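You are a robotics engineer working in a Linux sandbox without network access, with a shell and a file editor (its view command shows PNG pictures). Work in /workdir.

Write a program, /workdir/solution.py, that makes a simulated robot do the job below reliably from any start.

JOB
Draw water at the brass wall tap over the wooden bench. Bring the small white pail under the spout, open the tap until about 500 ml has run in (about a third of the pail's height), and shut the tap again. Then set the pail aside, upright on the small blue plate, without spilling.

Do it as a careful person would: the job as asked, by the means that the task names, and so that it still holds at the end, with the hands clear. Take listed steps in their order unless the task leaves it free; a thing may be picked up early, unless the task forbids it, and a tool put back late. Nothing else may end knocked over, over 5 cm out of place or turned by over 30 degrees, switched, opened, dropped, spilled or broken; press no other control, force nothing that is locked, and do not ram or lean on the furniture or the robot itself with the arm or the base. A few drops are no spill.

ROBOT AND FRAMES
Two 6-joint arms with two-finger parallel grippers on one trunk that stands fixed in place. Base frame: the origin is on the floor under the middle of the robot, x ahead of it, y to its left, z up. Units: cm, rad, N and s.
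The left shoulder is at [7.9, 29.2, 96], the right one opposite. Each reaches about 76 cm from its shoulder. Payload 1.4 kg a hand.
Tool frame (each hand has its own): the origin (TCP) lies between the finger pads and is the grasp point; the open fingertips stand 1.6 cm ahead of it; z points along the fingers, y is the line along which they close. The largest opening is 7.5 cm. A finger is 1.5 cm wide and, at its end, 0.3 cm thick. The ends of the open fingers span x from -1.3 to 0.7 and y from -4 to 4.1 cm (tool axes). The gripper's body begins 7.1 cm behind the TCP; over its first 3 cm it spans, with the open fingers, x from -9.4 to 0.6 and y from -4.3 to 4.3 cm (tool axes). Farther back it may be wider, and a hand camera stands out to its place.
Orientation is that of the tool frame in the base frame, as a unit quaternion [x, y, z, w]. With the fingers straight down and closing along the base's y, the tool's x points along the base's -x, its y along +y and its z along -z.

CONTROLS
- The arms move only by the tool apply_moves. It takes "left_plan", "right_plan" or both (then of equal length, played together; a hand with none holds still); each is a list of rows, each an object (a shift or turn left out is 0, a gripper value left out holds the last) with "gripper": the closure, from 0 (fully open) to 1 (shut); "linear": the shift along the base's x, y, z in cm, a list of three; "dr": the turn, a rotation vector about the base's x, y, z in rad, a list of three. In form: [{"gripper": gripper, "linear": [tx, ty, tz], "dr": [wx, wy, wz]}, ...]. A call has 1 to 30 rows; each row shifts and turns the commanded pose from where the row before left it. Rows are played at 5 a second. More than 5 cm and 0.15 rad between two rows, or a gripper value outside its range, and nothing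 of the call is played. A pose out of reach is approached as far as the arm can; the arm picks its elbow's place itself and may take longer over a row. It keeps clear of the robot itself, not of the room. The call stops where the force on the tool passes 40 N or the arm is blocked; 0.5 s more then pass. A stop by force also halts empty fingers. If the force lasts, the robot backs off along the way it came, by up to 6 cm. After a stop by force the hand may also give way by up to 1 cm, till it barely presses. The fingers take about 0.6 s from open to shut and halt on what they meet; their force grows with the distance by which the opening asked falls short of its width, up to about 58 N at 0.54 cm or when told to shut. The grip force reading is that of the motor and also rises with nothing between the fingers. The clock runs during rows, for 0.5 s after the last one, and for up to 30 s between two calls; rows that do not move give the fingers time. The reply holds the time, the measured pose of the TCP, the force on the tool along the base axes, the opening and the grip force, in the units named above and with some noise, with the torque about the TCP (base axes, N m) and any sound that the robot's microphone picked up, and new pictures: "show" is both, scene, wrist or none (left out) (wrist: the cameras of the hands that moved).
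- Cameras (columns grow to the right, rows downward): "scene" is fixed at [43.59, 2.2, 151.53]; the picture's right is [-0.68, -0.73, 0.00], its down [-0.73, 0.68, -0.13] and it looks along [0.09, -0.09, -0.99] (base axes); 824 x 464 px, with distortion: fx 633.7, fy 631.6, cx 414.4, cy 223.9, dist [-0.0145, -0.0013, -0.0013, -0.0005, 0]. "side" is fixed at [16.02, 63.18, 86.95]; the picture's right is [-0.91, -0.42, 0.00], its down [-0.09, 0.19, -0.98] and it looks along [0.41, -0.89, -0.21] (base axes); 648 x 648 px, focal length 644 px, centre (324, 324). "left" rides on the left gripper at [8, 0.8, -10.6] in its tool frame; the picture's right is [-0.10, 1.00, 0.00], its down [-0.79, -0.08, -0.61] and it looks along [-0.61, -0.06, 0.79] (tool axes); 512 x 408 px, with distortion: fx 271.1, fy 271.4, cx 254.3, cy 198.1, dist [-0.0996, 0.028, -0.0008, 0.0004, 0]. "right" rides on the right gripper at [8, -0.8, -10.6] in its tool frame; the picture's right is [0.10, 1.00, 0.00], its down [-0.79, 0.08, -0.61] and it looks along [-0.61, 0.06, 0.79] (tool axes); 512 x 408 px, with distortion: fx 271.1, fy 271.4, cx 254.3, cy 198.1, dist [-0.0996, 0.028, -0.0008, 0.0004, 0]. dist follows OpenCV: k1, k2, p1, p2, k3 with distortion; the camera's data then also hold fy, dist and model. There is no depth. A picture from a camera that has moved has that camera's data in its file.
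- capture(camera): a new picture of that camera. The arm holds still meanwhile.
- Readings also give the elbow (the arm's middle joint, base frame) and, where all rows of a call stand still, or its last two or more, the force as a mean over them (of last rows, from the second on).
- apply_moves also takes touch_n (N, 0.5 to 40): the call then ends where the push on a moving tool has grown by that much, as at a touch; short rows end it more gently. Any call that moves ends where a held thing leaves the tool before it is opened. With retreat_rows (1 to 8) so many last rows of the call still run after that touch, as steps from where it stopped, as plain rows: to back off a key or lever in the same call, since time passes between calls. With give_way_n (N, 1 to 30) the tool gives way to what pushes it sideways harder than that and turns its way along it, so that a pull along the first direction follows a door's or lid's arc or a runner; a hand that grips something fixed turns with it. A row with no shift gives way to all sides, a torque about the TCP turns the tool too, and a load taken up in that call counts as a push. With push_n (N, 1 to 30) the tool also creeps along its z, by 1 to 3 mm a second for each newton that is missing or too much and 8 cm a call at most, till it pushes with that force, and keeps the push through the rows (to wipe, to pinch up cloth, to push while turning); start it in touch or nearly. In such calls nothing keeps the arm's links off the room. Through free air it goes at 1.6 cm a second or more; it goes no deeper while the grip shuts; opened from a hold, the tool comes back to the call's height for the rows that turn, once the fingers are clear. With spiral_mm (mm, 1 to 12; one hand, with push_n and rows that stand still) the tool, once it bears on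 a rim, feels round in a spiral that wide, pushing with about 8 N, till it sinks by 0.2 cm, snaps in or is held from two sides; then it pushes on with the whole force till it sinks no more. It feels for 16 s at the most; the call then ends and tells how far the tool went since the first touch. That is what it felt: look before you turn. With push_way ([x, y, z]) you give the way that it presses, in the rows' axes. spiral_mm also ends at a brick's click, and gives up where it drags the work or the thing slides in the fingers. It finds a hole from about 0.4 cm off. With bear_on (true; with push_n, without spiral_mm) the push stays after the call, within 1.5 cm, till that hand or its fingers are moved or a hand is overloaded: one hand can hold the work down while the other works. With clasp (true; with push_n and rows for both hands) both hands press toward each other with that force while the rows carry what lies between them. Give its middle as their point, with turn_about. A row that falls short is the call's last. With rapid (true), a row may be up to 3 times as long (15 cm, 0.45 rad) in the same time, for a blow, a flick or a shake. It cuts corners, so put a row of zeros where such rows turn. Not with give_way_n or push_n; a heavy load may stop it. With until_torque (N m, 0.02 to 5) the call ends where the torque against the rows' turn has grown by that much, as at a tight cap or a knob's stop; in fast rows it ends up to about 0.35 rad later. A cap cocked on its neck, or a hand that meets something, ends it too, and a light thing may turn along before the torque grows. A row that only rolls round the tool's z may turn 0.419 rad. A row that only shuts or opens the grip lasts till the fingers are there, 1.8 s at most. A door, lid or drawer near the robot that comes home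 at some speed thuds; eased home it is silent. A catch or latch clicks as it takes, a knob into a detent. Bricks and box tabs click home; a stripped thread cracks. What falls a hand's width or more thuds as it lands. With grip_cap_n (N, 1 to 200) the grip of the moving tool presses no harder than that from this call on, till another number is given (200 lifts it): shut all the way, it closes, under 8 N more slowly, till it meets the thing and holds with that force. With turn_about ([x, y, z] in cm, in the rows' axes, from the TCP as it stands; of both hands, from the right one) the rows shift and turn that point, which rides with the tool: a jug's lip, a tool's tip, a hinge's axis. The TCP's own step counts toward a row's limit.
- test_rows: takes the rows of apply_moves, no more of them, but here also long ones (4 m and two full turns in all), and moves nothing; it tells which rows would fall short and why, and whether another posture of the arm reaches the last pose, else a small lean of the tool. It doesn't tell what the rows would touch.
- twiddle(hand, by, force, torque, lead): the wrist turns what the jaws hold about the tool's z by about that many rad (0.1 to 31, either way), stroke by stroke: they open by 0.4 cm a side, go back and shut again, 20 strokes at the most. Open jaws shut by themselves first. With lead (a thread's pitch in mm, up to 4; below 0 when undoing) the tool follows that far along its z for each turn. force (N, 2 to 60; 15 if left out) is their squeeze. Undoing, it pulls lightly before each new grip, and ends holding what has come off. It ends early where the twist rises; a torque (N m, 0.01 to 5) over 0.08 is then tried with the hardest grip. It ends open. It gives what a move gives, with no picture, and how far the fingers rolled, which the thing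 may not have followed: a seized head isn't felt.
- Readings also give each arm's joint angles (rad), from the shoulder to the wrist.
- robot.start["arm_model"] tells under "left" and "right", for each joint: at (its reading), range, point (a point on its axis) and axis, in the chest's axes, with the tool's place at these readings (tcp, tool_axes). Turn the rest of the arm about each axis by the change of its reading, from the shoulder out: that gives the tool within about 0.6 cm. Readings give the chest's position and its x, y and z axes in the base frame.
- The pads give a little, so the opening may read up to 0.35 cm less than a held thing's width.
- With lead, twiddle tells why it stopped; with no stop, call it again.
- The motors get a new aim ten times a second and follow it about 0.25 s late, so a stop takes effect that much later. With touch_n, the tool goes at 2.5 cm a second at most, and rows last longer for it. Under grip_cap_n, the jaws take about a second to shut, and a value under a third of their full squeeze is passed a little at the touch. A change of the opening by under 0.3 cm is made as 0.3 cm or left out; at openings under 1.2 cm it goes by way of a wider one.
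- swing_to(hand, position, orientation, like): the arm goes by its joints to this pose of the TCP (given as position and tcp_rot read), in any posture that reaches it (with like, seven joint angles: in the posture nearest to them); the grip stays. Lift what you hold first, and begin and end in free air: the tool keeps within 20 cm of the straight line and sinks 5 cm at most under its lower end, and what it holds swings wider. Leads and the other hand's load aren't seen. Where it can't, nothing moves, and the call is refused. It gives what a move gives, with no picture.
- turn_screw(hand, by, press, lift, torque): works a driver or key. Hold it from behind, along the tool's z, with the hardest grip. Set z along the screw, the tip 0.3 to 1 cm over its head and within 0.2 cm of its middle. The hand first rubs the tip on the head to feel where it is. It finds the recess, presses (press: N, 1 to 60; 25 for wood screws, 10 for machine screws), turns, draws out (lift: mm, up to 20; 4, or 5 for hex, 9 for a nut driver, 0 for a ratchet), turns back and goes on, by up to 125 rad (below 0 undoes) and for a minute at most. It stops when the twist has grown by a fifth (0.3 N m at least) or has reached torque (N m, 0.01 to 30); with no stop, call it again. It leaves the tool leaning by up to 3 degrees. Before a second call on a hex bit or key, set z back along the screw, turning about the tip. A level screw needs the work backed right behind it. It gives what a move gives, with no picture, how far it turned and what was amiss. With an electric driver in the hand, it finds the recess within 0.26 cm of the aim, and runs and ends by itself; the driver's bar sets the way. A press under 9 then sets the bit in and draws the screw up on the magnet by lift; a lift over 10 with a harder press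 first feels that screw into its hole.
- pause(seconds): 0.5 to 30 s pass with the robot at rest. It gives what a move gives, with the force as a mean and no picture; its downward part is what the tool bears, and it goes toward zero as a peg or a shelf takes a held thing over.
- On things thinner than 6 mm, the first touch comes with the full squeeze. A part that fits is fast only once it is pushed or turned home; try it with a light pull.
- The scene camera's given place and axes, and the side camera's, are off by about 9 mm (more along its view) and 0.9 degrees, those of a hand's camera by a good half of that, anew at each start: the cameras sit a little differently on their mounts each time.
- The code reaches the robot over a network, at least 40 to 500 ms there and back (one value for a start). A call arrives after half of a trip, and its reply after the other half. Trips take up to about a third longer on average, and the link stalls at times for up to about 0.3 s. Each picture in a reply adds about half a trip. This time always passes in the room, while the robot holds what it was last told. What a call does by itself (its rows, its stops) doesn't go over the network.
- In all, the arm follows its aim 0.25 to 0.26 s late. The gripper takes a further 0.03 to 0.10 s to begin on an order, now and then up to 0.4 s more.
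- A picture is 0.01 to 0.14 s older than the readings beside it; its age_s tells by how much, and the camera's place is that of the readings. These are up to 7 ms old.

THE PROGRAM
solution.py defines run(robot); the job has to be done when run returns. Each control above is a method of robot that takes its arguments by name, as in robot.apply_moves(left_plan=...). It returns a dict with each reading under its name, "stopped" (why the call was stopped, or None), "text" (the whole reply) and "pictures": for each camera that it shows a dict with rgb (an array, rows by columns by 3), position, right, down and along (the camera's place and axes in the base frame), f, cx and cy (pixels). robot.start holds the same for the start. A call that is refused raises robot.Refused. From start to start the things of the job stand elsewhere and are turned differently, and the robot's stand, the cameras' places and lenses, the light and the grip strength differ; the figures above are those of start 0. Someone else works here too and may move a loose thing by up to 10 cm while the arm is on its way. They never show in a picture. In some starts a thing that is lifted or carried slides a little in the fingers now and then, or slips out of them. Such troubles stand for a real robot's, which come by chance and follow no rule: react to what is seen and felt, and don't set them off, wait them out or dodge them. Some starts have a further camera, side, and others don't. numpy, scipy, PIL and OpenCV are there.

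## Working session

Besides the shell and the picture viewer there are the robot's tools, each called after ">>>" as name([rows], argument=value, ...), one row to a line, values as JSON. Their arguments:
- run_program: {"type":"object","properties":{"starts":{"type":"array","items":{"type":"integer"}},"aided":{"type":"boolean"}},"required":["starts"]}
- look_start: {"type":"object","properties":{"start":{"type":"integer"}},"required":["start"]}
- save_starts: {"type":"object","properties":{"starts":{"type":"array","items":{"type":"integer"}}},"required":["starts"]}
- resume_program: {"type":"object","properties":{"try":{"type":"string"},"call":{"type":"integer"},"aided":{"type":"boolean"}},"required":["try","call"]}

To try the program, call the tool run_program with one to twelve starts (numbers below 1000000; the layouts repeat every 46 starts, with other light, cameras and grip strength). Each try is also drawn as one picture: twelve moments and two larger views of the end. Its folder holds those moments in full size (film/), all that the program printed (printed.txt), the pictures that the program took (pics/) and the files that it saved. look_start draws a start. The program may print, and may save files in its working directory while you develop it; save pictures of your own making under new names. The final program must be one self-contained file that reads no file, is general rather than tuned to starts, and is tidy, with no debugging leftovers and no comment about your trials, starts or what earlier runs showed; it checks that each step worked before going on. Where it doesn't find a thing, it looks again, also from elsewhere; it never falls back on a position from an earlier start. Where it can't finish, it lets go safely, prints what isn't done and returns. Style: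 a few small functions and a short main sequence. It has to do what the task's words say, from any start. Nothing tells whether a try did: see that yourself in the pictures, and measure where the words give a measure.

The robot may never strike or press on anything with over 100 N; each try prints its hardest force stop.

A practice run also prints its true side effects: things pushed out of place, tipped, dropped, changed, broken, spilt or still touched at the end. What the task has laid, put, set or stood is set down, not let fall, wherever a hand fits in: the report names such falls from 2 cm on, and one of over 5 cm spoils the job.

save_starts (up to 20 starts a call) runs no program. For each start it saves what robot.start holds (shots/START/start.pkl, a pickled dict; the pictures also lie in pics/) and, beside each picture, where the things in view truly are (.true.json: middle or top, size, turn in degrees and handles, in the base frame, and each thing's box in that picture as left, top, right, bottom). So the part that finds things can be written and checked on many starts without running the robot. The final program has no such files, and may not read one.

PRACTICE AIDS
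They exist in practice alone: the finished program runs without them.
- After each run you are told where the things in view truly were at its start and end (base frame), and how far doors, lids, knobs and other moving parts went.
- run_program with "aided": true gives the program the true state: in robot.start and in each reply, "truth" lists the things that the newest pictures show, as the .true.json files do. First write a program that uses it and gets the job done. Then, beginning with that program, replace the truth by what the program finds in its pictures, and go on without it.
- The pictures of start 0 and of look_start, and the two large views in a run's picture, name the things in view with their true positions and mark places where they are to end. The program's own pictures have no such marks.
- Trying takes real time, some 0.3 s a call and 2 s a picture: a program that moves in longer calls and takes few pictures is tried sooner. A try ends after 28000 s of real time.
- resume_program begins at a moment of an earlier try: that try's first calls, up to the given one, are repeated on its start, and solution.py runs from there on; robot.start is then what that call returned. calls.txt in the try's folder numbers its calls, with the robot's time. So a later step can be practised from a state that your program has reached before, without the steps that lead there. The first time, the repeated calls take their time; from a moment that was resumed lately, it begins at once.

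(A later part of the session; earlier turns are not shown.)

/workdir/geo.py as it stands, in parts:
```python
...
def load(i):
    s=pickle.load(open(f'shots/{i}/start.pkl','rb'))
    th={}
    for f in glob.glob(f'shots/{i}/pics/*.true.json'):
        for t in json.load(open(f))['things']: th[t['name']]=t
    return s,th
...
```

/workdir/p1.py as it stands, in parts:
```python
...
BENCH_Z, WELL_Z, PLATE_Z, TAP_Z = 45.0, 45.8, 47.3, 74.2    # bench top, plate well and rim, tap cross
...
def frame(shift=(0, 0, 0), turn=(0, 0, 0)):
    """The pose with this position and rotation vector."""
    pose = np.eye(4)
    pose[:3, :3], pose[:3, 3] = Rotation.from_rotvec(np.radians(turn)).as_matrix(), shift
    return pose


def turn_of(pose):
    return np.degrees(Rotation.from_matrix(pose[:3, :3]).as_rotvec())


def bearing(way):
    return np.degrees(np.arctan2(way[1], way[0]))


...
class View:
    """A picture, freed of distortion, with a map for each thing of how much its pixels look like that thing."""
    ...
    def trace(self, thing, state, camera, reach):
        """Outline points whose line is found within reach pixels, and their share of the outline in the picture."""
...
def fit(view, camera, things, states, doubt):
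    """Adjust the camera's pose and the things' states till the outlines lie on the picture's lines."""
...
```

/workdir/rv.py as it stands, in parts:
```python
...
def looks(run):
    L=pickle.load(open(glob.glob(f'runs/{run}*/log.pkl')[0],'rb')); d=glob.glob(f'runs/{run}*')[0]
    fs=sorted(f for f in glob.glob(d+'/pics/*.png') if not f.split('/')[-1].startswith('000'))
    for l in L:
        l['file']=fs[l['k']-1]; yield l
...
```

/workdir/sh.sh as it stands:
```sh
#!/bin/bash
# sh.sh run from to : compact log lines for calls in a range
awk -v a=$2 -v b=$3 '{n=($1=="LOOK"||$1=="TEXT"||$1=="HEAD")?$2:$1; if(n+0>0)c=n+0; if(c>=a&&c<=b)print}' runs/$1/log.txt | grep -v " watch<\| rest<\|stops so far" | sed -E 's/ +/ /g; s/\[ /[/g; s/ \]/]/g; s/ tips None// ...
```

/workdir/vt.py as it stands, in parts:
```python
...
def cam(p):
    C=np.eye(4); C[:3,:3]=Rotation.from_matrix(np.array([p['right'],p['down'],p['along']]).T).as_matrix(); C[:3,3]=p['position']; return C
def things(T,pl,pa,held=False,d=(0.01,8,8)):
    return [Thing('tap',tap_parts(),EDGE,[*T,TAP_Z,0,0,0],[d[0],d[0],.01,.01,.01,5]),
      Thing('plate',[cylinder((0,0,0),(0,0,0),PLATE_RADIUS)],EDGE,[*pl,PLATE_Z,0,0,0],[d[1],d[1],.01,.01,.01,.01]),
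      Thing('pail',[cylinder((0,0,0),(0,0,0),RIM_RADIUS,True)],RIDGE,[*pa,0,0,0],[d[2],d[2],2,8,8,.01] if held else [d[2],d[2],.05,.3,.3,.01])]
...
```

```bash
cd /workdir && grep -A1 "^LOOK" runs/045_start15/log.txt | grep -v "^--" | sed -E 's/ +/ /g; s/\[ /[/g; s/ \]/]/g' | cut -c1-200 | head -60; ./sh.sh 045_start15 50 70
```

```text
LOOK 3 right t6.0 survey<work {'tap': 0.6, 'plate': 0.57, 'pail': 0.69} fix [-1.31 -0.42 -1.48] [-3.59 7.54 1.08] tips None
 head -0.0 (true 0.0) anchor [-0.76 -1.01] plate [50.89 22.5] true [50.6, 23.8, 46.2] pail [45.96 -11.63 51.9] lean 0.6 true [46.4, -11.5, 52.0] 0
LOOK 7 left t17.4 approach<take<fetch<work {'tap': 0.57, 'plate': 0.0, 'pail': 0.89} fix [1.3 1.64 -0.12] [2.92 -0.89 -1.32] tips [-0.04 0.12 0.68]
 head -0.0 (true 0.0) anchor [-0.76 -1.01] pail [46.95 -11.92 51.88] lean 1.1 true [46.4, -11.5, 52.0] 0
LOOK 9 left t21.3 approach<take<fetch<work {'tap': 0.67, 'plate': 0.0, 'pail': 0.86} fix [1.46 1.77 -0.24] [3.01 -1.01 -1.55] tips [-0.04 0.19 0.69]
 head -0.0 (true 0.0) anchor [-0.76 -1.01] pail [46.93 -11.77 51.97] lean 1.4 true [46.4, -11.5, 52.0] 0
LOOK 28 right t58.0 hold<carry<fill<work {'tap': 0.73, 'plate': 0.6, 'pail': 0.6} fix [-1.17 -1.13 -2.02] [-5.53 6.16 1.08] tips None
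 head -0.0 (true 0.0) anchor [-0.76 -1.01] plate [51.8 22.27] true [50.6, 23.8, 46.2] pail [57.56 6.94 54.65] lean 7.1 true [56.7, 6.3, 55.5] 11
LOOK 32 right t64.7 hold<carry<fill<work {'tap': 0.74, 'plate': 0.6, 'pail': 0.6} fix [-0.99 -1.06 -2.16] [-5.49 6.16 1.07] tips None
 head -0.0 (true 0.0) anchor [-0.76 -1.01] plate [51.99 22.28] true [50.6, 23.8, 46.2] pail [55.9 7.69 55.46] lean 13.1 true [55.0, 7.0, 56.5] 17
LOOK 36 right t72.0 hold<carry<fill<work {'tap': 0.72, 'plate': 0.62, 'pail': 0.61} fix [-1.2 -1.11 -2.02] [-5.53 6.14 1.07] tips None
 head -0.0 (true 0.0) anchor [-0.76 -1.01] plate [51.82 22.22] true [50.6, 23.8, 46.2] pail [58.63 4.88 53.94] lean 4.4 true [57.8, 4.5, 54.5] 1
LOOK 38 right t75.6 hold<carry<fill<work {'tap': 0.72, 'plate': 0.73, 'pail': 0.62} fix [-1.27 -1.17 -1.93] [-5.53 6.14 1.08] tips None
 head -0.0 (true 0.0) anchor [-0.76 -1.01] plate [51.74 22.25] true [50.6, 23.8, 46.2] pail [59.14 4.76 53.45] lean 1.9 true [58.3, 4.5, 54.0] 3
LOOK 40 right t78.8 hold<carry<fill<work {'tap': 0.75, 'plate': 0.98, 'pail': 0.69} fix [-1.62 -1.44 -1.59] [-5.45 6.26 1.14] tips None
 head -0.0 (true 0.0) anchor [-0.76 -1.01] plate [51.2 22.59] true [50.6, 23.8, 46.2] pail [59.66 4.14 53.26] lean 0.7 true [59.2, 4.1, 53.5] 5
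LOOK 42 right t82.2 hold<carry<fill<work {'tap': 0.69, 'plate': 0.99, 'pail': 0.62} fix [-1.58 -1.36 -1.61] [-5.5 6.22 1.14] tips None
 head -0.0 (true 0.0) anchor [-0.76 -1.01] plate [51.18 22.69] true [50.6, 23.8, 46.2] pail [60.85 2.48 53.11] lean 1.3 true [60.3, 2.8, 53.1] 5
LOOK 45 right t86.9 hold<carry<fill<work {'tap': 0.68, 'plate': 1.0, 'pail': 0.58} fix [-2.38 -1.32 -0.99] [-5.25 6.47 1.15] tips None
 head -0.0 (true 0.0) anchor [-0.76 -1.01] plate [50.81 22.33] true [50.6, 23.8, 46.2] pail [61.01 1.88 53.8] lean 0.6 true [61.0, 2.6, 53.2] 6
LOOK 49 right t94.4 hold<fill<work {'tap': 0.68, 'plate': 0.99, 'pail': 0.71} fix [-2.6 -1.52 -0.88] [-5.22 6.49 1.13] tips None
 head -0.0 (true 0.0) anchor [-0.76 -1.01] plate [50.59 22.23] true [50.6, 23.8, 46.2] pail [62.28 0.25 54.95] lean 13.3 true [62.9, 1.6, 53.7] 9
LOOK 52 right t101.4 grasp_tap<work_tap<fill<work {'tap': 0.87} fix [3.24 -0.86 -4.4] [-9.16 7.85 1.04] tips None
 head -0.0 (true 0.0) anchor [-0.76 -1.01] 
LOOK 55 right t105.6 grasp_tap<work_tap<fill<work {'tap': 0.78} fix [3.11 -0.81 -4.47] [-9.25 7.54 0.91] tips [-0.19 -0.02 -0.3]
 head -0.0 (true 0.0) anchor [-0.76 -1.01] 
LOOK 71 right t136.6 check_shut<fill<work {'tap': 0.96, 'plate': 0.97, 'pail': 0.66} fix [-0.94 -1.17 -1.75] [-4.08 7.48 1.18] tips None
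 head 0.3 (true -0.0) anchor [-0.76 -1.01] plate [51.57 23.88] true [50.6, 23.8, 46.2] pail [62.89 2.28 52.9] lean 9.4 true [62.3, 1.9, 52.9] 8
LOOK 73 right t140.0 measure<fill<work {'tap': 0.67, 'plate': 0.98, 'pail': 0.68} fix [-2.61 -1.56 -0.45] [-5.2 6.51 1.13] tips None
 head 0.0 (true -0.0) anchor [-0.76 -1.01] plate [50.57 22.2] true [50.6, 23.8, 46.2] pail [61.64 0.59 53.93] lean 11.9 true [62.3, 2.0, 52.8] 7
LOOK 76 right t147.0 grasp_tap<work_tap<fill<work {'tap': 0.85} fix [2.98 -0.89 -4.14] [-8.97 7.74 1.04] tips None
 head 0.0 (true -0.0) anchor [-0.76 -1.01] 
LOOK 89 right t170.2 hold<carry<fill<work {'tap': 0.78, 'plate': 0.97, 'pail': 0.65} fix [-2.04 -1.06 -0.95] [-5.15 6.55 1.16] tips None
 head 0.0 (true -0.0) anchor [-0.76 -1.01] plate [50.98 22.54] true [50.6, 23.8, 46.2] pail [61.73 2.46 52.91] lean 1.7 true [61.6, 3.2, 52.4] 4
LOOK 91 right t173.4 hold<carry<fill<work {'tap': 0.75, 'plate': 0.99, 'pail': 0.66} fix [-2.19 -1.18 -0.84] [-5.12 6.57 1.17] tips None
 head 0.0 (true -0.0) anchor [-0.76 -1.01] plate [50.89 22.46] true [50.6, 23.8, 46.2] pail [61.5 2.46 53.03] lean 0.2 true [61.4, 3.3, 52.6] 6
LOOK 102 right t198.6 hold<fill<work {'tap': 0.75, 'plate': 0.93, 'pail': 0.73} fix [-1.84 -1. -1.07] [-5.05 6.53 1.14] tips None
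 head 0.0 (true -0.0) anchor [-0.76 -1.01] plate [51.33 22.44] true [50.6, 23.8, 46.2] pail [62.88 0.99 54.71] lean 13.0 true [62.8, 1.7, 53.9] 8
LOOK 105 right t205.2 grasp_tap<work_tap<fill<work {'tap': 0.85} fix [3.13 -0.86 -4.1] [-9.14 7.83 1.04] tips None
 head 0.0 (true -0.0) anchor [-0.76 -1.01] 
LOOK 108 right t209.5 grasp_tap<work_tap<fill<work {'tap': 0.78} fix [3.05 -0.78 -4.41] [-9.2 8.03 1.13] tips None
 head 0.0 (true -0.0) anchor [-0.76 -1.01] 
LOOK 124 right t240.1 check_shut<fill<work {'tap': 0.91, 'plate': 0.96, 'pail': 0.7} fix [-0.94 -1.2 -1.78] [-4.1 7.44 1.2] tips None
 head 0.7 (true -0.0) anchor [-0.76 -1.01] plate [51.57 23.9] true [50.6, 23.8, 46.2] pail [62.63 2.52 53.09] lean 8.7 true [62.1, 2.3, 53.0] 6
LOOK 131 right t256.9 hold<fill<work {'tap': 0.7, 'plate': 0.99, 'pail': 0.66} fix [-2.49 -1.38 -0.49] [-5.21 6.52 1.05] tips None
 head -0.0 (true -0.0) anchor [-0.76 -1.01] plate [50.77 22.29] true [50.6, 23.8, 46.2] pail [61.27 2.15 53.62] lean 1.3 true [61.4, 3.2, 52.9] 5
LOOK 132 right t258.6 measure<fill<work {'tap': 0.71, 'plate': 0.99, 'pail': 0.65} fix [-2.58 -1.44 -0.48] [-5.21 6.53 1.05] tips None
 head 0.0 (true -0.0) anchor [-0.76 -1.01] plate [50.68 22.26] true [50.6, 23.8, 46.2] pail [61.08 2.08 53.69] lean 0.9 true [61.4, 3.2, 52.9] 5
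LOOK 134 right t263.0 hold<carry<serve<work {'tap': 0.71, 'plate': 0.98, 'pail': 0.65} fix [-2.55 -1.47 -0.52] [-5.21 6.53 1.04] tips None
 head 0.0 (true -0.0) anchor [-0.76 -1.01] plate [50.7 22.24] true [50.6, 23.8, 46.2] pail [60.63 2.34 53.19] lean 1.3 true [60.8, 3.4, 52.5] 5
LOOK 137 right t269.7 hold<carry<serve<work {'tap': 0.76, 'plate': 0.8, 'pail': 0.69} fix [-2. -1.07 -0.98] [-5.22 6.42 1.06] tips None
 head 0.0 (true -0.0) anchor [-0.76 -1.01] plate [51.41 21.99] true [50.6, 23.8, 46.2] pail [60.12 3.99 52.5] lean 0.5 true [59.7, 4.4, 52.5] 5
LOOK 139 right t273.8 hold<carry<serve<work {'tap': 0.73, 'plate': 0.74, 'pail': 0.66} fix [-1.58 -0.78 -1.28] [-5.2 6.43 1.05] tips None
 head 0.0 (true -0.0) anchor [-0.76 -1.01] plate [51.84 22.] true [50.6, 23.8, 46.2] pail [59.53 5.09 52.03] lean 2.0 true [58.7, 4.9, 52.6] 6
LOOK 141 right t278.2 hold<carry<serve<work {'tap': 0.73, 'plate': 0.79, 'pail': 0.7} fix [-1.63 -0.84 -1.2] [-5.18 6.45 1.04] tips None
 head 0.0 (true -0.0) anchor [-0.76 -1.01] plate [51.76 22.08] true [50.6, 23.8, 46.2] pail [58.85 3.96 52.6] lean 1.8 true [58.2, 3.8, 53.0] 5
LOOK 143 right t282.7 hold<carry<serve<work {'tap': 0.72, 'plate': 0.58, 'pail': 0.78} fix [-1.17 -0.48 -1.59] [-5.25 6.4 1.04] tips None
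 head 0.0 (true -0.0) anchor [-0.76 -1.01] plate [52.24 21.89] true [50.6, 23.8, 46.2] pail [58.25 4.84 52.78] lean 0.3 true [57.2, 4.4, 53.6] 4
LOOK 154 right t308.7 hold<carry<serve<work {'tap': 0.71, 'plate': 0.6, 'pail': 0.64} fix [-0.93 -1.03 -1.81] [-5.52 6.13 1.11] tips None
 head 0.0 (true -0.0) anchor [-0.76 -1.01] plate [52.1 21.9] true [50.6, 23.8, 46.2] pail [55.65 7.51 55.28] lean 13.6 true [54.7, 7.0, 56.4] 18
 50 r grip 4.5 -> 4.51 0.0
 51 r t100.4 grasp_tap<work_tap<fil to [60.05 0.56 78.07] err [0.06 -0.23 0.12] [0.1 0.6 0.4] F [-3.4, -3.4, 3.2] w 4.51 el 1.56 ht -0/80 lag [-0.1 0.1 -0.4 0.1 -0.1 -0.1] 
LOOK 52 right t101.4 grasp_tap<work_tap<fill<work {'tap': 0.87} fix [3.24 -0.86 -4.4] [-9.16 7.85 1.04]
 head -0.0 (true 0.0) 
 53 r t103.3 grasp_tap<work_tap<fil to [59.62 1.32 79.18] err [-0.07 -0.08 -1.26] [-0.7 0.6 0.1] F [4.9, 3.0, -4.0] w 4.51 el 1.573 ht 0/79 lag [0. 0.2 0.9 0.7 -0.6 -0.3] 
 54 r t104.6 grasp_tap<work_tap<fil to [59.62 1.32 79.18] err [0.11 -0.03 -0.07] [0.1 -0. -0.2] F [3.0, 2.0, -2.8] w 4.51 el 1.581 ht -0/80 lag [-0.1 0.2 0.9 0.6 -0.6 -0.1] 
LOOK 55 right t105.6 grasp_tap<work_tap<fill<work {'tap': 0.78} fix [3.11 -0.81 -4.47] [-9.25 7.54 0.91] tips [-0.19 -0.02 -0.3]
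 head -0.0 (true 0.0) 
 56 r t107.8 grasp_tap<work_tap<fil to [63.36 1.73 78.9] err [-0.1 0.33 1.49] [1. -1.1 -0.1] F [-5.1, -3.1, 2.3] w 4.51 el 1.403 ht 1/81 lag [0. -0.1 -0.6 -0.5 0.6 0.] 
 57 r t109.2 grasp_tap<work_tap<fil to [63.36 1.73 78.9] err [-0.01 0.03 0.12] [0.2 0. -0.2] F [-4.5, -2.5, 2.5] w 4.51 el 1.382 ht 1/79 lag [0. -0.1 -0.7 -0.6 0.5 0.2] 
 58 r grip 0 -> 1.0 51.0
 59 r t113.1 work_tap<fill<work to [63.92 -0.16 78.85] err [0.33 -0.27 0.15] [-0.2 -0.8 -2.1] F [-2.4, 1.0, 2.8] w 1.0 el 1.518 ht 31/80 lag [-0.3 0.3 -0.7 -0.1 1. 2.4] 
 HEAD 60 114.2 29.2
 65 r t125.3 work_tap<fill<work to [63.39 3.19 78.85] err [-0.12 -0.9 -0.37] [-3.1 1.5 -0.4] F [-6.7, -6.6, 4.3] w 1.1 el 1.246 ht -6/78 lag [0.1 0.9 -0.2 3. -1.2 0.7] 
 66 r t126.8 work_tap<fill<work to [63.38 1.75 78.85] err [0.07 0.05 -0.2] [-2.1 -0. -0.2] F [1.5, 2.2, -0.2] w 1.0 el 1.335 ht -2/79 lag [-0.1 -0. -0.3 1.9 0.3 0.4] 
 67 r grip 4.5 -> 4.51 0.0
 68 r t130.7 let_go<work_tap<fill<w to [57.73 2.1 84.33] err [0.02 -0.31 -1.2] [-0.4 1.4 0.3] F [5.6, 2.6, -1.4] w 4.51 el 1.665 ht -1/78 lag [-0.1 0.2 1.1 1.1 -1.2 -0.2] 
 69 r grip 7.5 -> 7.5 0.0
```

View /workdir/runs/045_start15/film.png

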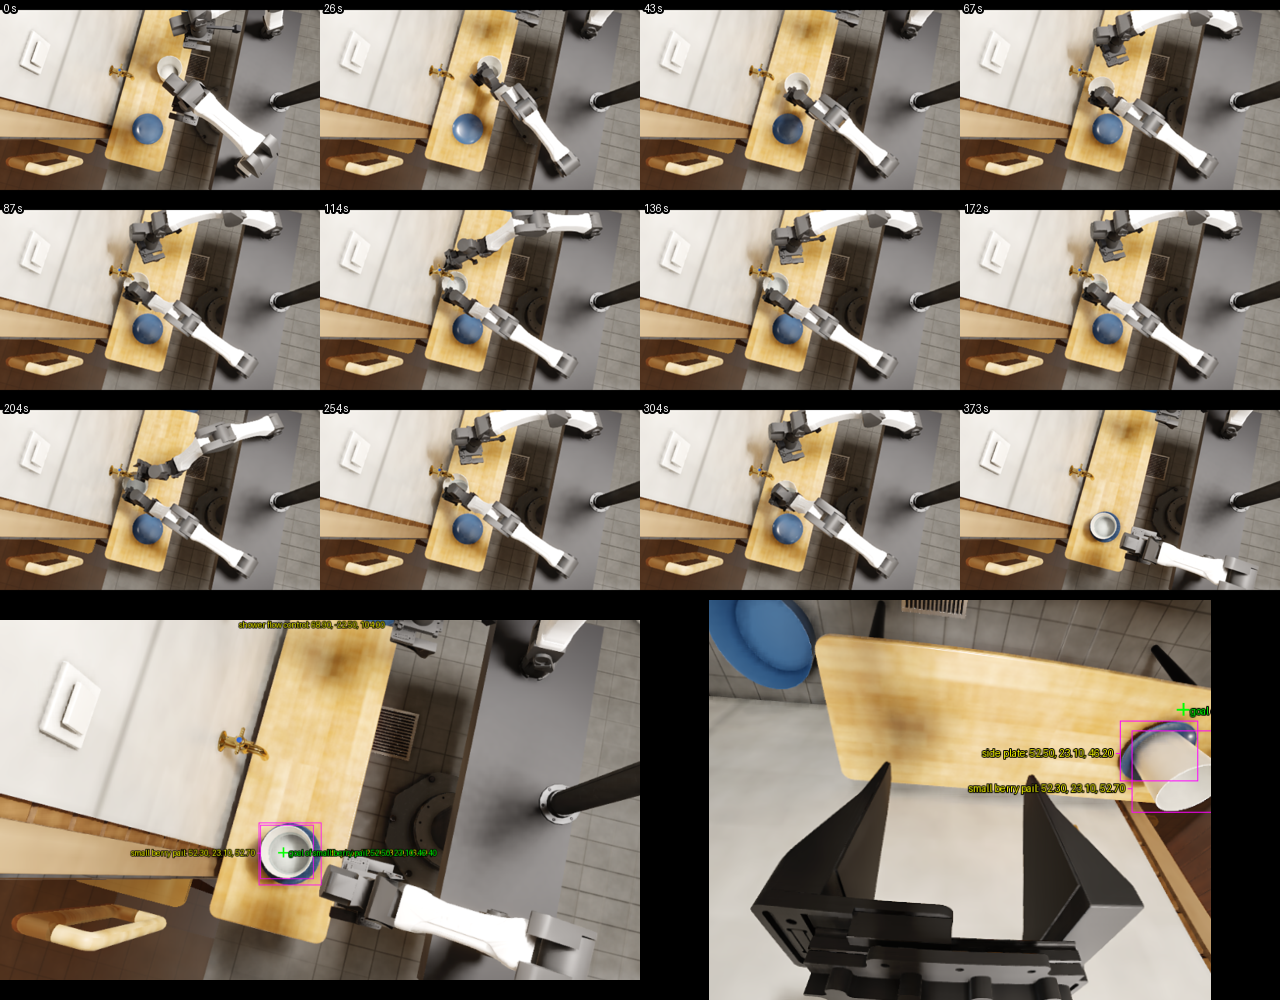

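```bash
cd /workdir && cat rv.py; ls *.py; python - <<'E'
import pickle
L=pickle.load(open('runs/045_start15/log.pkl','rb'))
print(L[0].keys()); print(L[0]['truth'])
E
```

```text
"""python3 rv.py run [call numbers]: redo the vision of a run's looks and draw it"""
import sys,glob,pickle,time,importlib; from vt import *
def looks(run):
    L=pickle.load(open(glob.glob(f'runs/{run}*/log.pkl')[0],'rb')); d=glob.glob(f'runs/{run}*')[0]
    fs=sorted(f for f in glob.glob(d+'/pics/*.png') if not f.split('/')[-1].startswith('000'))
    for l in L:
        l['file']=fs[l['k']-1]; yield l
def redo(l):
    p=pic(l['file']); C=l['read']@l['fix']@frame(-l.get('tips',np.zeros(3)))@inv(l['read'])@cam(p); v=View(p,C)
    th=things((0,0),(0,0),(0,0,0))
    for t,(s,d) in zip(th,l['things']): t.state,t.doubt=s.copy(),d.copy()
    v.seen=recognise(v,[t for t in th if t.name in l.get('names',[t.name])],[1.]*3+[l.get('sway',2.5)]*3); v.things=th
    return p,v
if __name__=='__main__':
    ims=[]
    for l in looks(sys.argv[1]):
        if len(sys.argv)>2 and str(l['n']) not in sys.argv[2:]: continue
        p,v=redo(l); im=drawn(p,v,v.seen); print(l['n'],l['file'],l['who'],{k:float(x) for k,x in v.shares.items()})
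        cv2.putText(im,f"{l['n']} {l['who'][:20]} "+' '.join('%.2f'%x for x in v.shares.values()),(3,400),0,.45,(0,255,0),1); ims.append(im)
    mont(ims,'v/a.png',3 if len(ims)<=12 else 4,512 if len(ims)<=12 else 400)
be.py
be2.py
be3.py
cal.py
clr.py
dbg.py
eh.py
ev.py
ev2.py
exp1.py
exphead.py
geo.py
ha.py
kin.py
lagq.py
lay.py
lay2.py
mech.py
mont.py
p1.py
p1_old.py
p1_v44.py
p2.py
p2_old.py
p2_v31.py
p2_v37.py
p2_v43.py
p2_v44.py
plan.py
plan2.py
plan3.py
reach.py
reach2.py
rv.py
slide.py
sol_032.py
sol_037.py
sol_dev.py
solution.py
t.py
tapfit.py
tr.py
vt.py
wg.py
wg2.py
wl.py
z1.py
dict_keys(['fix', 'things', 'side', 'names', 'sway', 'n', 'k', 'read', 'width', 'who', 'clock', 'truth', 'post', 'camera', 'tips'])
{'small berry pail': {'name': 'small berry pail', 'centre': [46.4, -11.5, 52.0], 'size': [14.0, 14.0, 14.0], 'yaw': 22.0, 'tilt': 0, 'foot_top_z': [45.0, 59.0]}, 'side plate': {'name': 'side plate', 'centre': [50.6, 23.8, 46.2], 'size': [18.0, 17.1, 2.4], 'yaw': 70.0, 'tilt': 0, 'foot_top_z': [45.0, 47.3]}, 'shower flow control': {'name': 'shower flow control', 'centre': [68.9, -22.5, 104.0], 'handles': [[68.9, -21.9, 104.0]], 'moves': 'turns', 'axis': [0.0, -1.0, 0.0], 'pivot': [68.9, -25.0, 104.0], 'now': 0.0, 'shut_open': [0.0, 90.0]}, 'tap head': {'name': 'tap head', 'centre': [69.1, 0.0, 73.5], 'handles': [[69.1, 0.0, 73.8]], 'moves': 'turns', 'axis': [0.0, 0.0, 1.0], 'pivot': [69.1, 0.0, 71.5], 'now': 0.0, 'shut_open': [0.0, 85.0]}}
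```

```bash
cd /workdir && cat vt.py; cat > fx.py <<'E'
"""true camera pose of right-hand looks, by fitting with tap and plate at their true places"""
import sys,glob,pickle; from rv import *
out={}
for run in sys.argv[2:]:
    rows=[]; tap=None
    L=list(looks(run))
    for l in L:
        if 'tap head' in l['truth']: tap=l['truth']['tap head']['centre']
    for l in L:
        if l['side']!='right' or 'side plate' not in l['truth'] or 'grasp' in l['who'] or 'approach' in l['who']: continue
        p=pic(l['file']); v=View(p,l['camera'])
        th=things((0,0),(0,0),(0,0,0))
        off=np.array(tap[:2]+[0])-[*l['post'][0][:2],0]
        th[0].state=np.array([*tap[:2],TAP_Z,0,0,0.]); th[0].doubt[:]=0.01
        th[1].state=np.array([*l['truth']['side plate']['centre'][:2],PLATE_Z,0,0,0.]); th[1].doubt[:]=0.01; th[1].doubt[:2]=0.1
        C=frame(off)@l['camera']
        # start from the looked-at solution: first with the plate where the program saw it
        st=np.array([np.zeros(6),th[0].state,np.r_[l['post'][1][:3]+off,0,0,0]])
        r,sh=fit(v,C,th[:2],st,[3]*3+[8]*3); C2=C@frame(r[0,:3],r[0,3:])
        r,sh=fit(v,C2,th[:2],np.array([np.zeros(6),r[1],r[2]]),[3]*3+[8]*3); C3=C2@frame(r[0,:3],r[0,3:])
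        s0=v.trace(th[0],th[0].state,C3,2)[1]
        rows.append(dict(n=l['n'],who=l['who'],read=l['read'],cam=cam(p),used=l['camera'],true=C3,shares=(s0,sh)))
        R=l['read']
        print(run,l['n'],l['who'][:12],'%.2f %.2f'%(s0,sh),'ht %.0f/%.0f'%(bearing(R[:2,2]),np.degrees(np.arccos(-R[2,2]))),'true',turn_of(C3@inv(cam(p))).round(1),'used',turn_of(l['camera']@inv(cam(p))).round(1),flush=True)
    out[run]=rows
pickle.dump(out,open(sys.argv[1],'wb'))
E
time python fx.py /tmp/fx0.pkl 045_start15
```

```text
import sys,time; from p1 import *; from geo import pic,load; from mont import mont
np.set_printoptions(precision=2,suppress=True,linewidth=170)
def cam(p):
    C=np.eye(4); C[:3,:3]=Rotation.from_matrix(np.array([p['right'],p['down'],p['along']]).T).as_matrix(); C[:3,3]=p['position']; return C
def things(T,pl,pa,held=False,d=(0.01,8,8)):
    return [Thing('tap',tap_parts(),EDGE,[*T,TAP_Z,0,0,0],[d[0],d[0],.01,.01,.01,5]),
      Thing('plate',[cylinder((0,0,0),(0,0,0),PLATE_RADIUS)],EDGE,[*pl,PLATE_Z,0,0,0],[d[1],d[1],.01,.01,.01,.01]),
      Thing('pail',[cylinder((0,0,0),(0,0,0),RIM_RADIUS,True)],RIDGE,[*pa,0,0,0],[d[2],d[2],2,8,8,.01] if held else [d[2],d[2],.05,.3,.3,.01])]
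def drawn(p,v,seen,z=1):
    K=np.r_[np.c_[np.diag(v.focal),v.centre],[[0,0,1]]]
    im=cv2.undistort(p['rgb'][:,:,::-1].copy(),K,np.array(p['dist'],float)); im=cv2.resize(im,None,fx=z,fy=z,interpolation=cv2.INTER_CUBIC)
    for t in seen:
        P,n=v.outline(t,t.state)
        for u in (v.pixels(t.place(P,t.state))+.5)*z: 
            if 0<=u[0]<im.shape[1] and 0<=u[1]<im.shape[0]: im[int(u[1]),int(u[0])]=(0,0,255) if t.name!='tap' else (0,255,0)
    return im
if __name__=='__main__':
    P='runs/008_start4/pics/'; ims=[]
    for f,pa,held,d in [('003_right',(48,-15,59),0,(20,40,40)),('006_right',(48,-15,59),0,(20,40,40)),('009_right',(58,-21,59),0,(.01,8,8)),('013_right',(58,-21,59),0,(.01,8,8)),('033_right',(48,-10,59),0,(.01,8,8)),('037_left',(48,-10,59),0,(.01,8,8)),('040_left',(48,-10,59),0,(.01,8,8)),('058_right',(54,4,63),1,(.01,8,3)),('069_right',(61,2,62),1,(.01,8,3)),('075_right',(61,2,62),1,(.01,8,3)),('097_right',(61,2,62),1,(.01,8,3)),('152_right',(60,7,61),1,(.01,8,3))]:
        p=pic(P+f); t0=time.time(); C=cam(p); v=View(p,C)
        th=things((64,0) if d[0]>1 else (69.1,0),(48,0) if d[0]>1 else (58.5,7.9),pa,held,d)
        seen=recognise(v,th,[1.2]*3+[3]*3)
        print(f,v.shares,'%.1fs'%(time.time()-t0),'dp',v.camera[:3,3]-C[:3,3],'dr',turn_of(v.camera@inv(C)))
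        for t in seen: print('     ',t.name,t.state)
        ims.append(drawn(p,v,seen))
    mont(ims,'v/a.png',3,512)
045_start15 3 survey<work 0.57 0.57 ht 22/14 true [-3.2 10.4  1.8] used [-3.6  7.5  1.1]
045_start15 28 hold<carry<f 0.81 0.70 ht 41/30 true [-4.3  8.9  1.9] used [-5.5  6.2  1.1]
045_start15 32 hold<carry<f 0.77 0.63 ht 41/30 true [-4.4  9.3  2. ] used [-5.5  6.2  1.1]
045_start15 36 hold<carry<f 0.81 0.80 ht 41/30 true [-4.2  8.7  1.9] used [-5.5  6.1  1.1]
045_start15 38 hold<carry<f 0.79 0.91 ht 41/30 true [-4.2  8.8  1.9] used [-5.5  6.1  1.1]
045_start15 40 hold<carry<f 0.80 0.99 ht 41/30 true [-4.2  8.9  1.9] used [-5.4  6.3  1.1]
045_start15 42 hold<carry<f 0.79 1.00 ht 41/30 true [-4.2  8.8  1.8] used [-5.5  6.2  1.1]
045_start15 45 hold<carry<f 0.84 1.00 ht 39/29 true [-3.7  9.   2.1] used [-5.3  6.5  1.2]
045_start15 49 hold<fill<wo 0.84 0.99 ht 39/29 true [-3.8  9.   1.9] used [-5.2  6.5  1.1]
045_start15 71 check_shut<f 0.96 0.97 ht 26/31 true [-4.7  9.4  1.8] used [-4.1  7.5  1.2]
045_start15 73 measure<fill 0.83 0.99 ht 39/29 true [-3.7  9.   2.1] used [-5.2  6.5  1.1]
045_start15 89 hold<carry<f 0.86 0.99 ht 38/31 true [-3.9  9.4  2.1] used [-5.1  6.5  1.2]
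045_start15 91 hold<carry<f 0.88 1.00 ht 38/31 true [-3.9  9.3  2.1] used [-5.1  6.6  1.2]
045_start15 102 hold<fill<wo 0.87 0.99 ht 38/31 true [-3.8  9.1  2. ] used [-5.   6.5  1.1]
045_start15 124 check_shut<f 0.92 0.97 ht 27/31 true [-4.7  9.5  1.8] used [-4.1  7.4  1.2]
045_start15 131 hold<fill<wo 0.85 0.99 ht 38/29 true [-3.8  9.3  2.1] used [-5.2  6.5  1.1]
045_start15 132 measure<fill 0.83 0.99 ht 38/29 true [-3.7  9.2  2.1] used [-5.2  6.5  1. ]
045_start15 134 hold<carry<s 0.84 0.99 ht 38/29 true [-3.7  9.2  2.2] used [-5.2  6.5  1. ]
045_start15 137 hold<carry<s 0.85 0.97 ht 38/29 true [-3.5  9.1  2.7] used [-5.2  6.4  1.1]
045_start15 139 hold<carry<s 0.86 0.93 ht 38/29 true [-3.6  9.3  2.5] used [-5.2  6.4  1.1]
045_start15 141 hold<carry<s 0.84 0.97 ht 38/29 true [-3.7  9.4  2.5] used [-5.2  6.5  1. ]
045_start15 143 hold<carry<s 0.86 0.74 ht 38/29 true [-3.6  9.3  2.6] used [-5.3  6.4  1. ]
045_start15 154 hold<carry<s 0.73 0.65 ht 42/28 true [-4.   9.6  2.2] used [-5.5  6.1  1.1]
045_start15 166 serve<work 0.08 0.69 ht 59/30 true [-6.3  7.6  3. ] used [-7.3  4.1  1.1]
045_start15 171 hold<serve<w 0.08 0.71 ht 59/30 true [-6.3  7.1  3. ] used [-7.3  4.1  1.1]
045_start15 179 measure<insp 0.07 0.71 ht 59/31 true [-6.4  7.4  2.9] used [-7.3  4.1  1.1]
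real	0m7.695s
user	0m7.577s
sys	0m0.189s
```

```bash
cd /workdir && (python fx.py /tmp/fx1.pkl $(ls runs | grep -E "^04[5]_") > /tmp/fx1.txt &  python fx.py /tmp/fx2.pkl $(ls runs | grep -E "^04[34]_") > /tmp/fx2.txt; wait); python - <<'E'
import pickle; from rv import *
D={**pickle.load(open('/tmp/fx1.pkl','rb')),**pickle.load(open('/tmp/fx2.pkl','rb'))}
for run,rows in D.items():
    good=[r for r in rows if min(r['shares'])>0.55 and r['shares'][0]>0.7]
    if not good: print(run,'none'); continue
    e=np.array([turn_of(r['used']@inv(r['true'])) for r in good]); t=np.array([turn_of(r['true']@inv(r['cam'])) for r in good])
    sv=[r for r in rows if 'survey' in r['who']]
    h=[i for i,r in enumerate(good) if 'survey' not in r['who']]
    print(run,len(good),'true(hold)',np.median(t[h],0).round(1) if h else None,'used-true',np.median(e[h],0).round(1) if h else None,'| survey true',[(turn_of(r['true']@inv(r['cam'])).round(1),np.round(r['shares'],1)) for r in sv[:1]],'used',[turn_of(r['used']@inv(r['cam'])).round(1) for r in sv[:1]])
E
```

```text
045_start11 2 true(hold) [-2.3 -0.3 -1.9] used-true [-0.2 -0.8 -0.6] | survey true [(array([-3.8, -0.3, -3.7]), array([0.9, 1. ]))] used [array([-3.1,  0.3, -2.2])]
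045_start12 17 true(hold) [-0.1 -1.6 -4. ] used-true [ 0.5 -0.8  0.3] | survey true [(array([-0.8, -2. , -5.4]), array([0.9, 1. ]))] used [array([-0.5, -2.6, -3.5])]
045_start13 17 true(hold) [-0.3 -0.8  1.5] used-true [-0.1 -0.2 -0.9] | survey true [(array([-0.7,  0.4,  0.4]), array([1., 1.]))] used [array([-0.5, -0.7,  0.7])]
045_start15 22 true(hold) [-3.9  9.2  2.1] used-true [-1.4 -2.7 -0.7] | survey true [(array([-3.2, 10.4,  1.8]), array([0.6, 0.6]))] used [array([-3.6,  7.5,  1.1])]
045_start20 16 true(hold) [-1.6 -3.9  3.3] used-true [ 0.6  0.5 -0.3] | survey true [(array([-2.1, -2.5,  3.1]), array([0.9, 1. ]))] used [array([-1.8, -2.7,  2.6])]
045_start22 2 true(hold) [-0.1 -3.6  2.7] used-true [-0.3  1.1 -1.4] | survey true [(array([-0.8, -1.3,  1.5]), array([0.9, 1. ]))] used [array([-0.6, -2.2,  1.5])]
045_start23 9 true(hold) [ 1.5 -5.6 -1.1] used-true [ 0.8  1.3 -0.3] | survey true [(array([ 0.6, -4.5, -2.3]), array([0.9, 1. ]))] used [array([ 1.1, -4.7, -1.3])]
045_start41 11 true(hold) [-2.5  1.9 -1.7] used-true [-0.6 -0.7  1.3] | survey true [(array([-2.9,  3.7, -2.4]), array([0.6, 1. ]))] used [array([-2.8,  1.9, -0.2])]
045_start6 11 true(hold) [-1.4 -1.   0.8] used-true [ 0.1 -0.2 -0.6] | survey true [(array([-2. , -0. , -0.1]), array([1., 1.]))] used [array([-1.5, -0.6,  0.3])]
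045_start7 1 true(hold) None used-true None | survey true [(array([-1.,  1., -1.]), array([1., 1.]))] used [array([-0.6,  1.1, -0.8])]
045_start8 15 true(hold) [-1.5  0.7 -3.3] used-true [ 0.4 -0.9 -0.4] | survey true [(array([-1.8,  1.1, -3.7]), array([0.9, 1. ]))] used [array([-1.5,  0. , -3.4])]
045_start9 23 true(hold) [-1.5  1.3 -3.7] used-true [ 0.  -0.8  0. ] | survey true [(array([-1.9,  1.6, -4.4]), array([0.9, 1. ]))] used [array([-1.5,  0.8, -3.5])]
043_start10 1 true(hold) None used-true None | survey true [(array([ 0.2, -0.8, -2.2]), array([1., 1.]))] used [array([ 0.4, -1.3, -1.8])]
043_start14 2 true(hold) [-2.  -0.7 -0.7] used-true [-0.4 -0.7 -0.7] | survey true [(array([-3.6,  0.7, -1.4]), array([0.9, 1. ]))] used [array([-3. , -0.1, -1. ])]
043_start16 1 true(hold) None used-true None | survey true [(array([-1.1, -0.5, -1.8]), array([0.9, 1. ]))] used [array([-0.5, -0.6, -1.1])]
043_start24 5 true(hold) [-1.8  0.7 -2.3] used-true [-0.3  0.4 -0.2] | survey true [(array([-2.4,  2. , -3.3]), array([0.9, 1. ]))] used [array([-2.1,  1.4, -2.4])]
043_start29 4 true(hold) [-2.1 -2.5  1.4] used-true [ 0.1  0.3 -1. ] | survey true [(array([-2.5, -1.3,  0.8]), array([0.9, 1. ]))] used [array([-2.2, -1.7,  0.7])]
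043_start3 2 true(hold) [-1.9  1.5 -3.7] used-true [ 0.8 -0.3  0.4] | survey true [(array([-2.1,  2.3, -3.5]), array([0.9, 1. ]))] used [array([-2.2,  1.2, -3.1])]
043_start33 2 true(hold) [-1.9  1.5 -3.7] used-true [ 0.8 -0.3  0.4] | survey true [(array([-2.1,  2.3, -3.5]), array([0.9, 1. ]))] used [array([-2.2,  1.2, -3.1])]
043_start34 1 true(hold) None used-true None | survey true [(array([-4. ,  1.5, -0.4]), array([1., 1.]))] used [array([-3.3,  1.1, -0.1])]
043_start35 21 true(hold) [-4.3 -1.3  1.4] used-true [ 0.4  0.1 -1.5] | survey true [(array([-4.5, -0.4,  0.5]), array([1., 1.]))] used [array([-3.8, -0.8,  0.3])]
043_start4 10 true(hold) [ 0.1 -0.7 -5.4] used-true [-0.5 -0.8  2.5] | survey true [(array([-0.8, -1. , -5.8]), array([0.9, 1. ]))] used [array([-0.9, -1.7, -2.6])]
043_start41 2 true(hold) [-1.9  2.5 -0.9] used-true [-1.2 -1.3  0.5] | survey true [(array([-2.9,  3.7, -2.4]), array([0.6, 1. ]))] used [array([-2.8,  1.9, -0.2])]
043_start44 2 true(hold) [ 0.4 -0.2 -1.6] used-true [-0.8  0.6 -1.1] | survey true [(array([-0.9,  1.4, -4. ]), array([0.9, 1. ]))] used [array([-0.5,  0.3, -2.7])]
044_start0 4 true(hold) [-1.2  1.2 -3.2] used-true [-0.1 -0.4  1.3] | survey true [(array([-1.4,  2. , -2.3]), array([0.9, 1. ]))] used [array([-1.4,  0.8, -1.8])]
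044_start17 17 true(hold) [-0.5 -0.   1.2] used-true [-0.   0.3 -1.1] | survey true [(array([-0.6,  0.8, -0.6]), array([0.9, 1. ]))] used [array([-0.3,  0.5,  0.1])]
044_start19 11 true(hold) [ 0.4 -1.4 -0.9] used-true [-0.2 -0.1 -0.8] | survey true [(array([-0.7, -0.5, -3.2]), array([0.8, 1. ]))] used [array([-0.3, -1.4, -1.6])]
044_start21 9 true(hold) [-1.8 -1.4 -0. ] used-true [ 0.1 -0.4 -0.7] | survey true [(array([-2.3, -1.1, -1.1]), array([1., 1.]))] used [array([-2. , -1.5, -0.4])]
044_start28 1 true(hold) None used-true None | survey true [(array([-1.3, -3.3, -2.3]), array([1., 1.]))] used [array([-0.8, -3.3, -1.8])]
044_start29 3 true(hold) [-2.2 -2.4  1. ] used-true [ 0.2  0.2 -0.7] | survey true [(array([-2.5, -1.1,  0.9]), array([0.9, 1. ]))] used [array([-2.3, -1.8,  0.6])]
044_start3 5 true(hold) [-0.2 -3.1 -0.6] used-true [0.1 0.6 0.1] | survey true [(array([-0.4, -2.4, -0.3]), array([0.9, 1. ]))] used [array([-0.5, -2.5, -0.3])]
044_start30 2 true(hold) None used-true None | survey true [(array([-2.2,  2.3, -0.5]), array([0.9, 1. ]))] used [array([-1.9,  1.7, -0.4])]
044_start36 5 true(hold) [-0.2 -3.1 -0.6] used-true [0.1 0.6 0.1] | survey true [(array([-0.4, -2.4, -0.3]), array([0.9, 1. ]))] used [array([-0.5, -2.5, -0.3])]
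044_start4 4 true(hold) [-2.9  2.7 -1.8] used-true [ 0.  -1.2  1.3] | survey true [(array([-2.9,  3.7, -2.4]), array([0.6, 1. ]))] used [array([-2.8,  1.9, -0.2])]
044_start41 4 true(hold) [-2.9  2.7 -1.8] used-true [ 0.  -1.2  1.3] | survey true [(array([-2.9,  3.7, -2.4]), array([0.6, 1. ]))] used [array([-2.8,  1.9, -0.2])]
044_start45 5 true(hold) [-1.3  0.1 -0.6] used-true [ 0.4 -0.6 -0.6] | survey true [(array([-1.2, -0.3, -1.4]), array([0.9, 1. ]))] used [array([-1. , -0.4, -1.1])]
```

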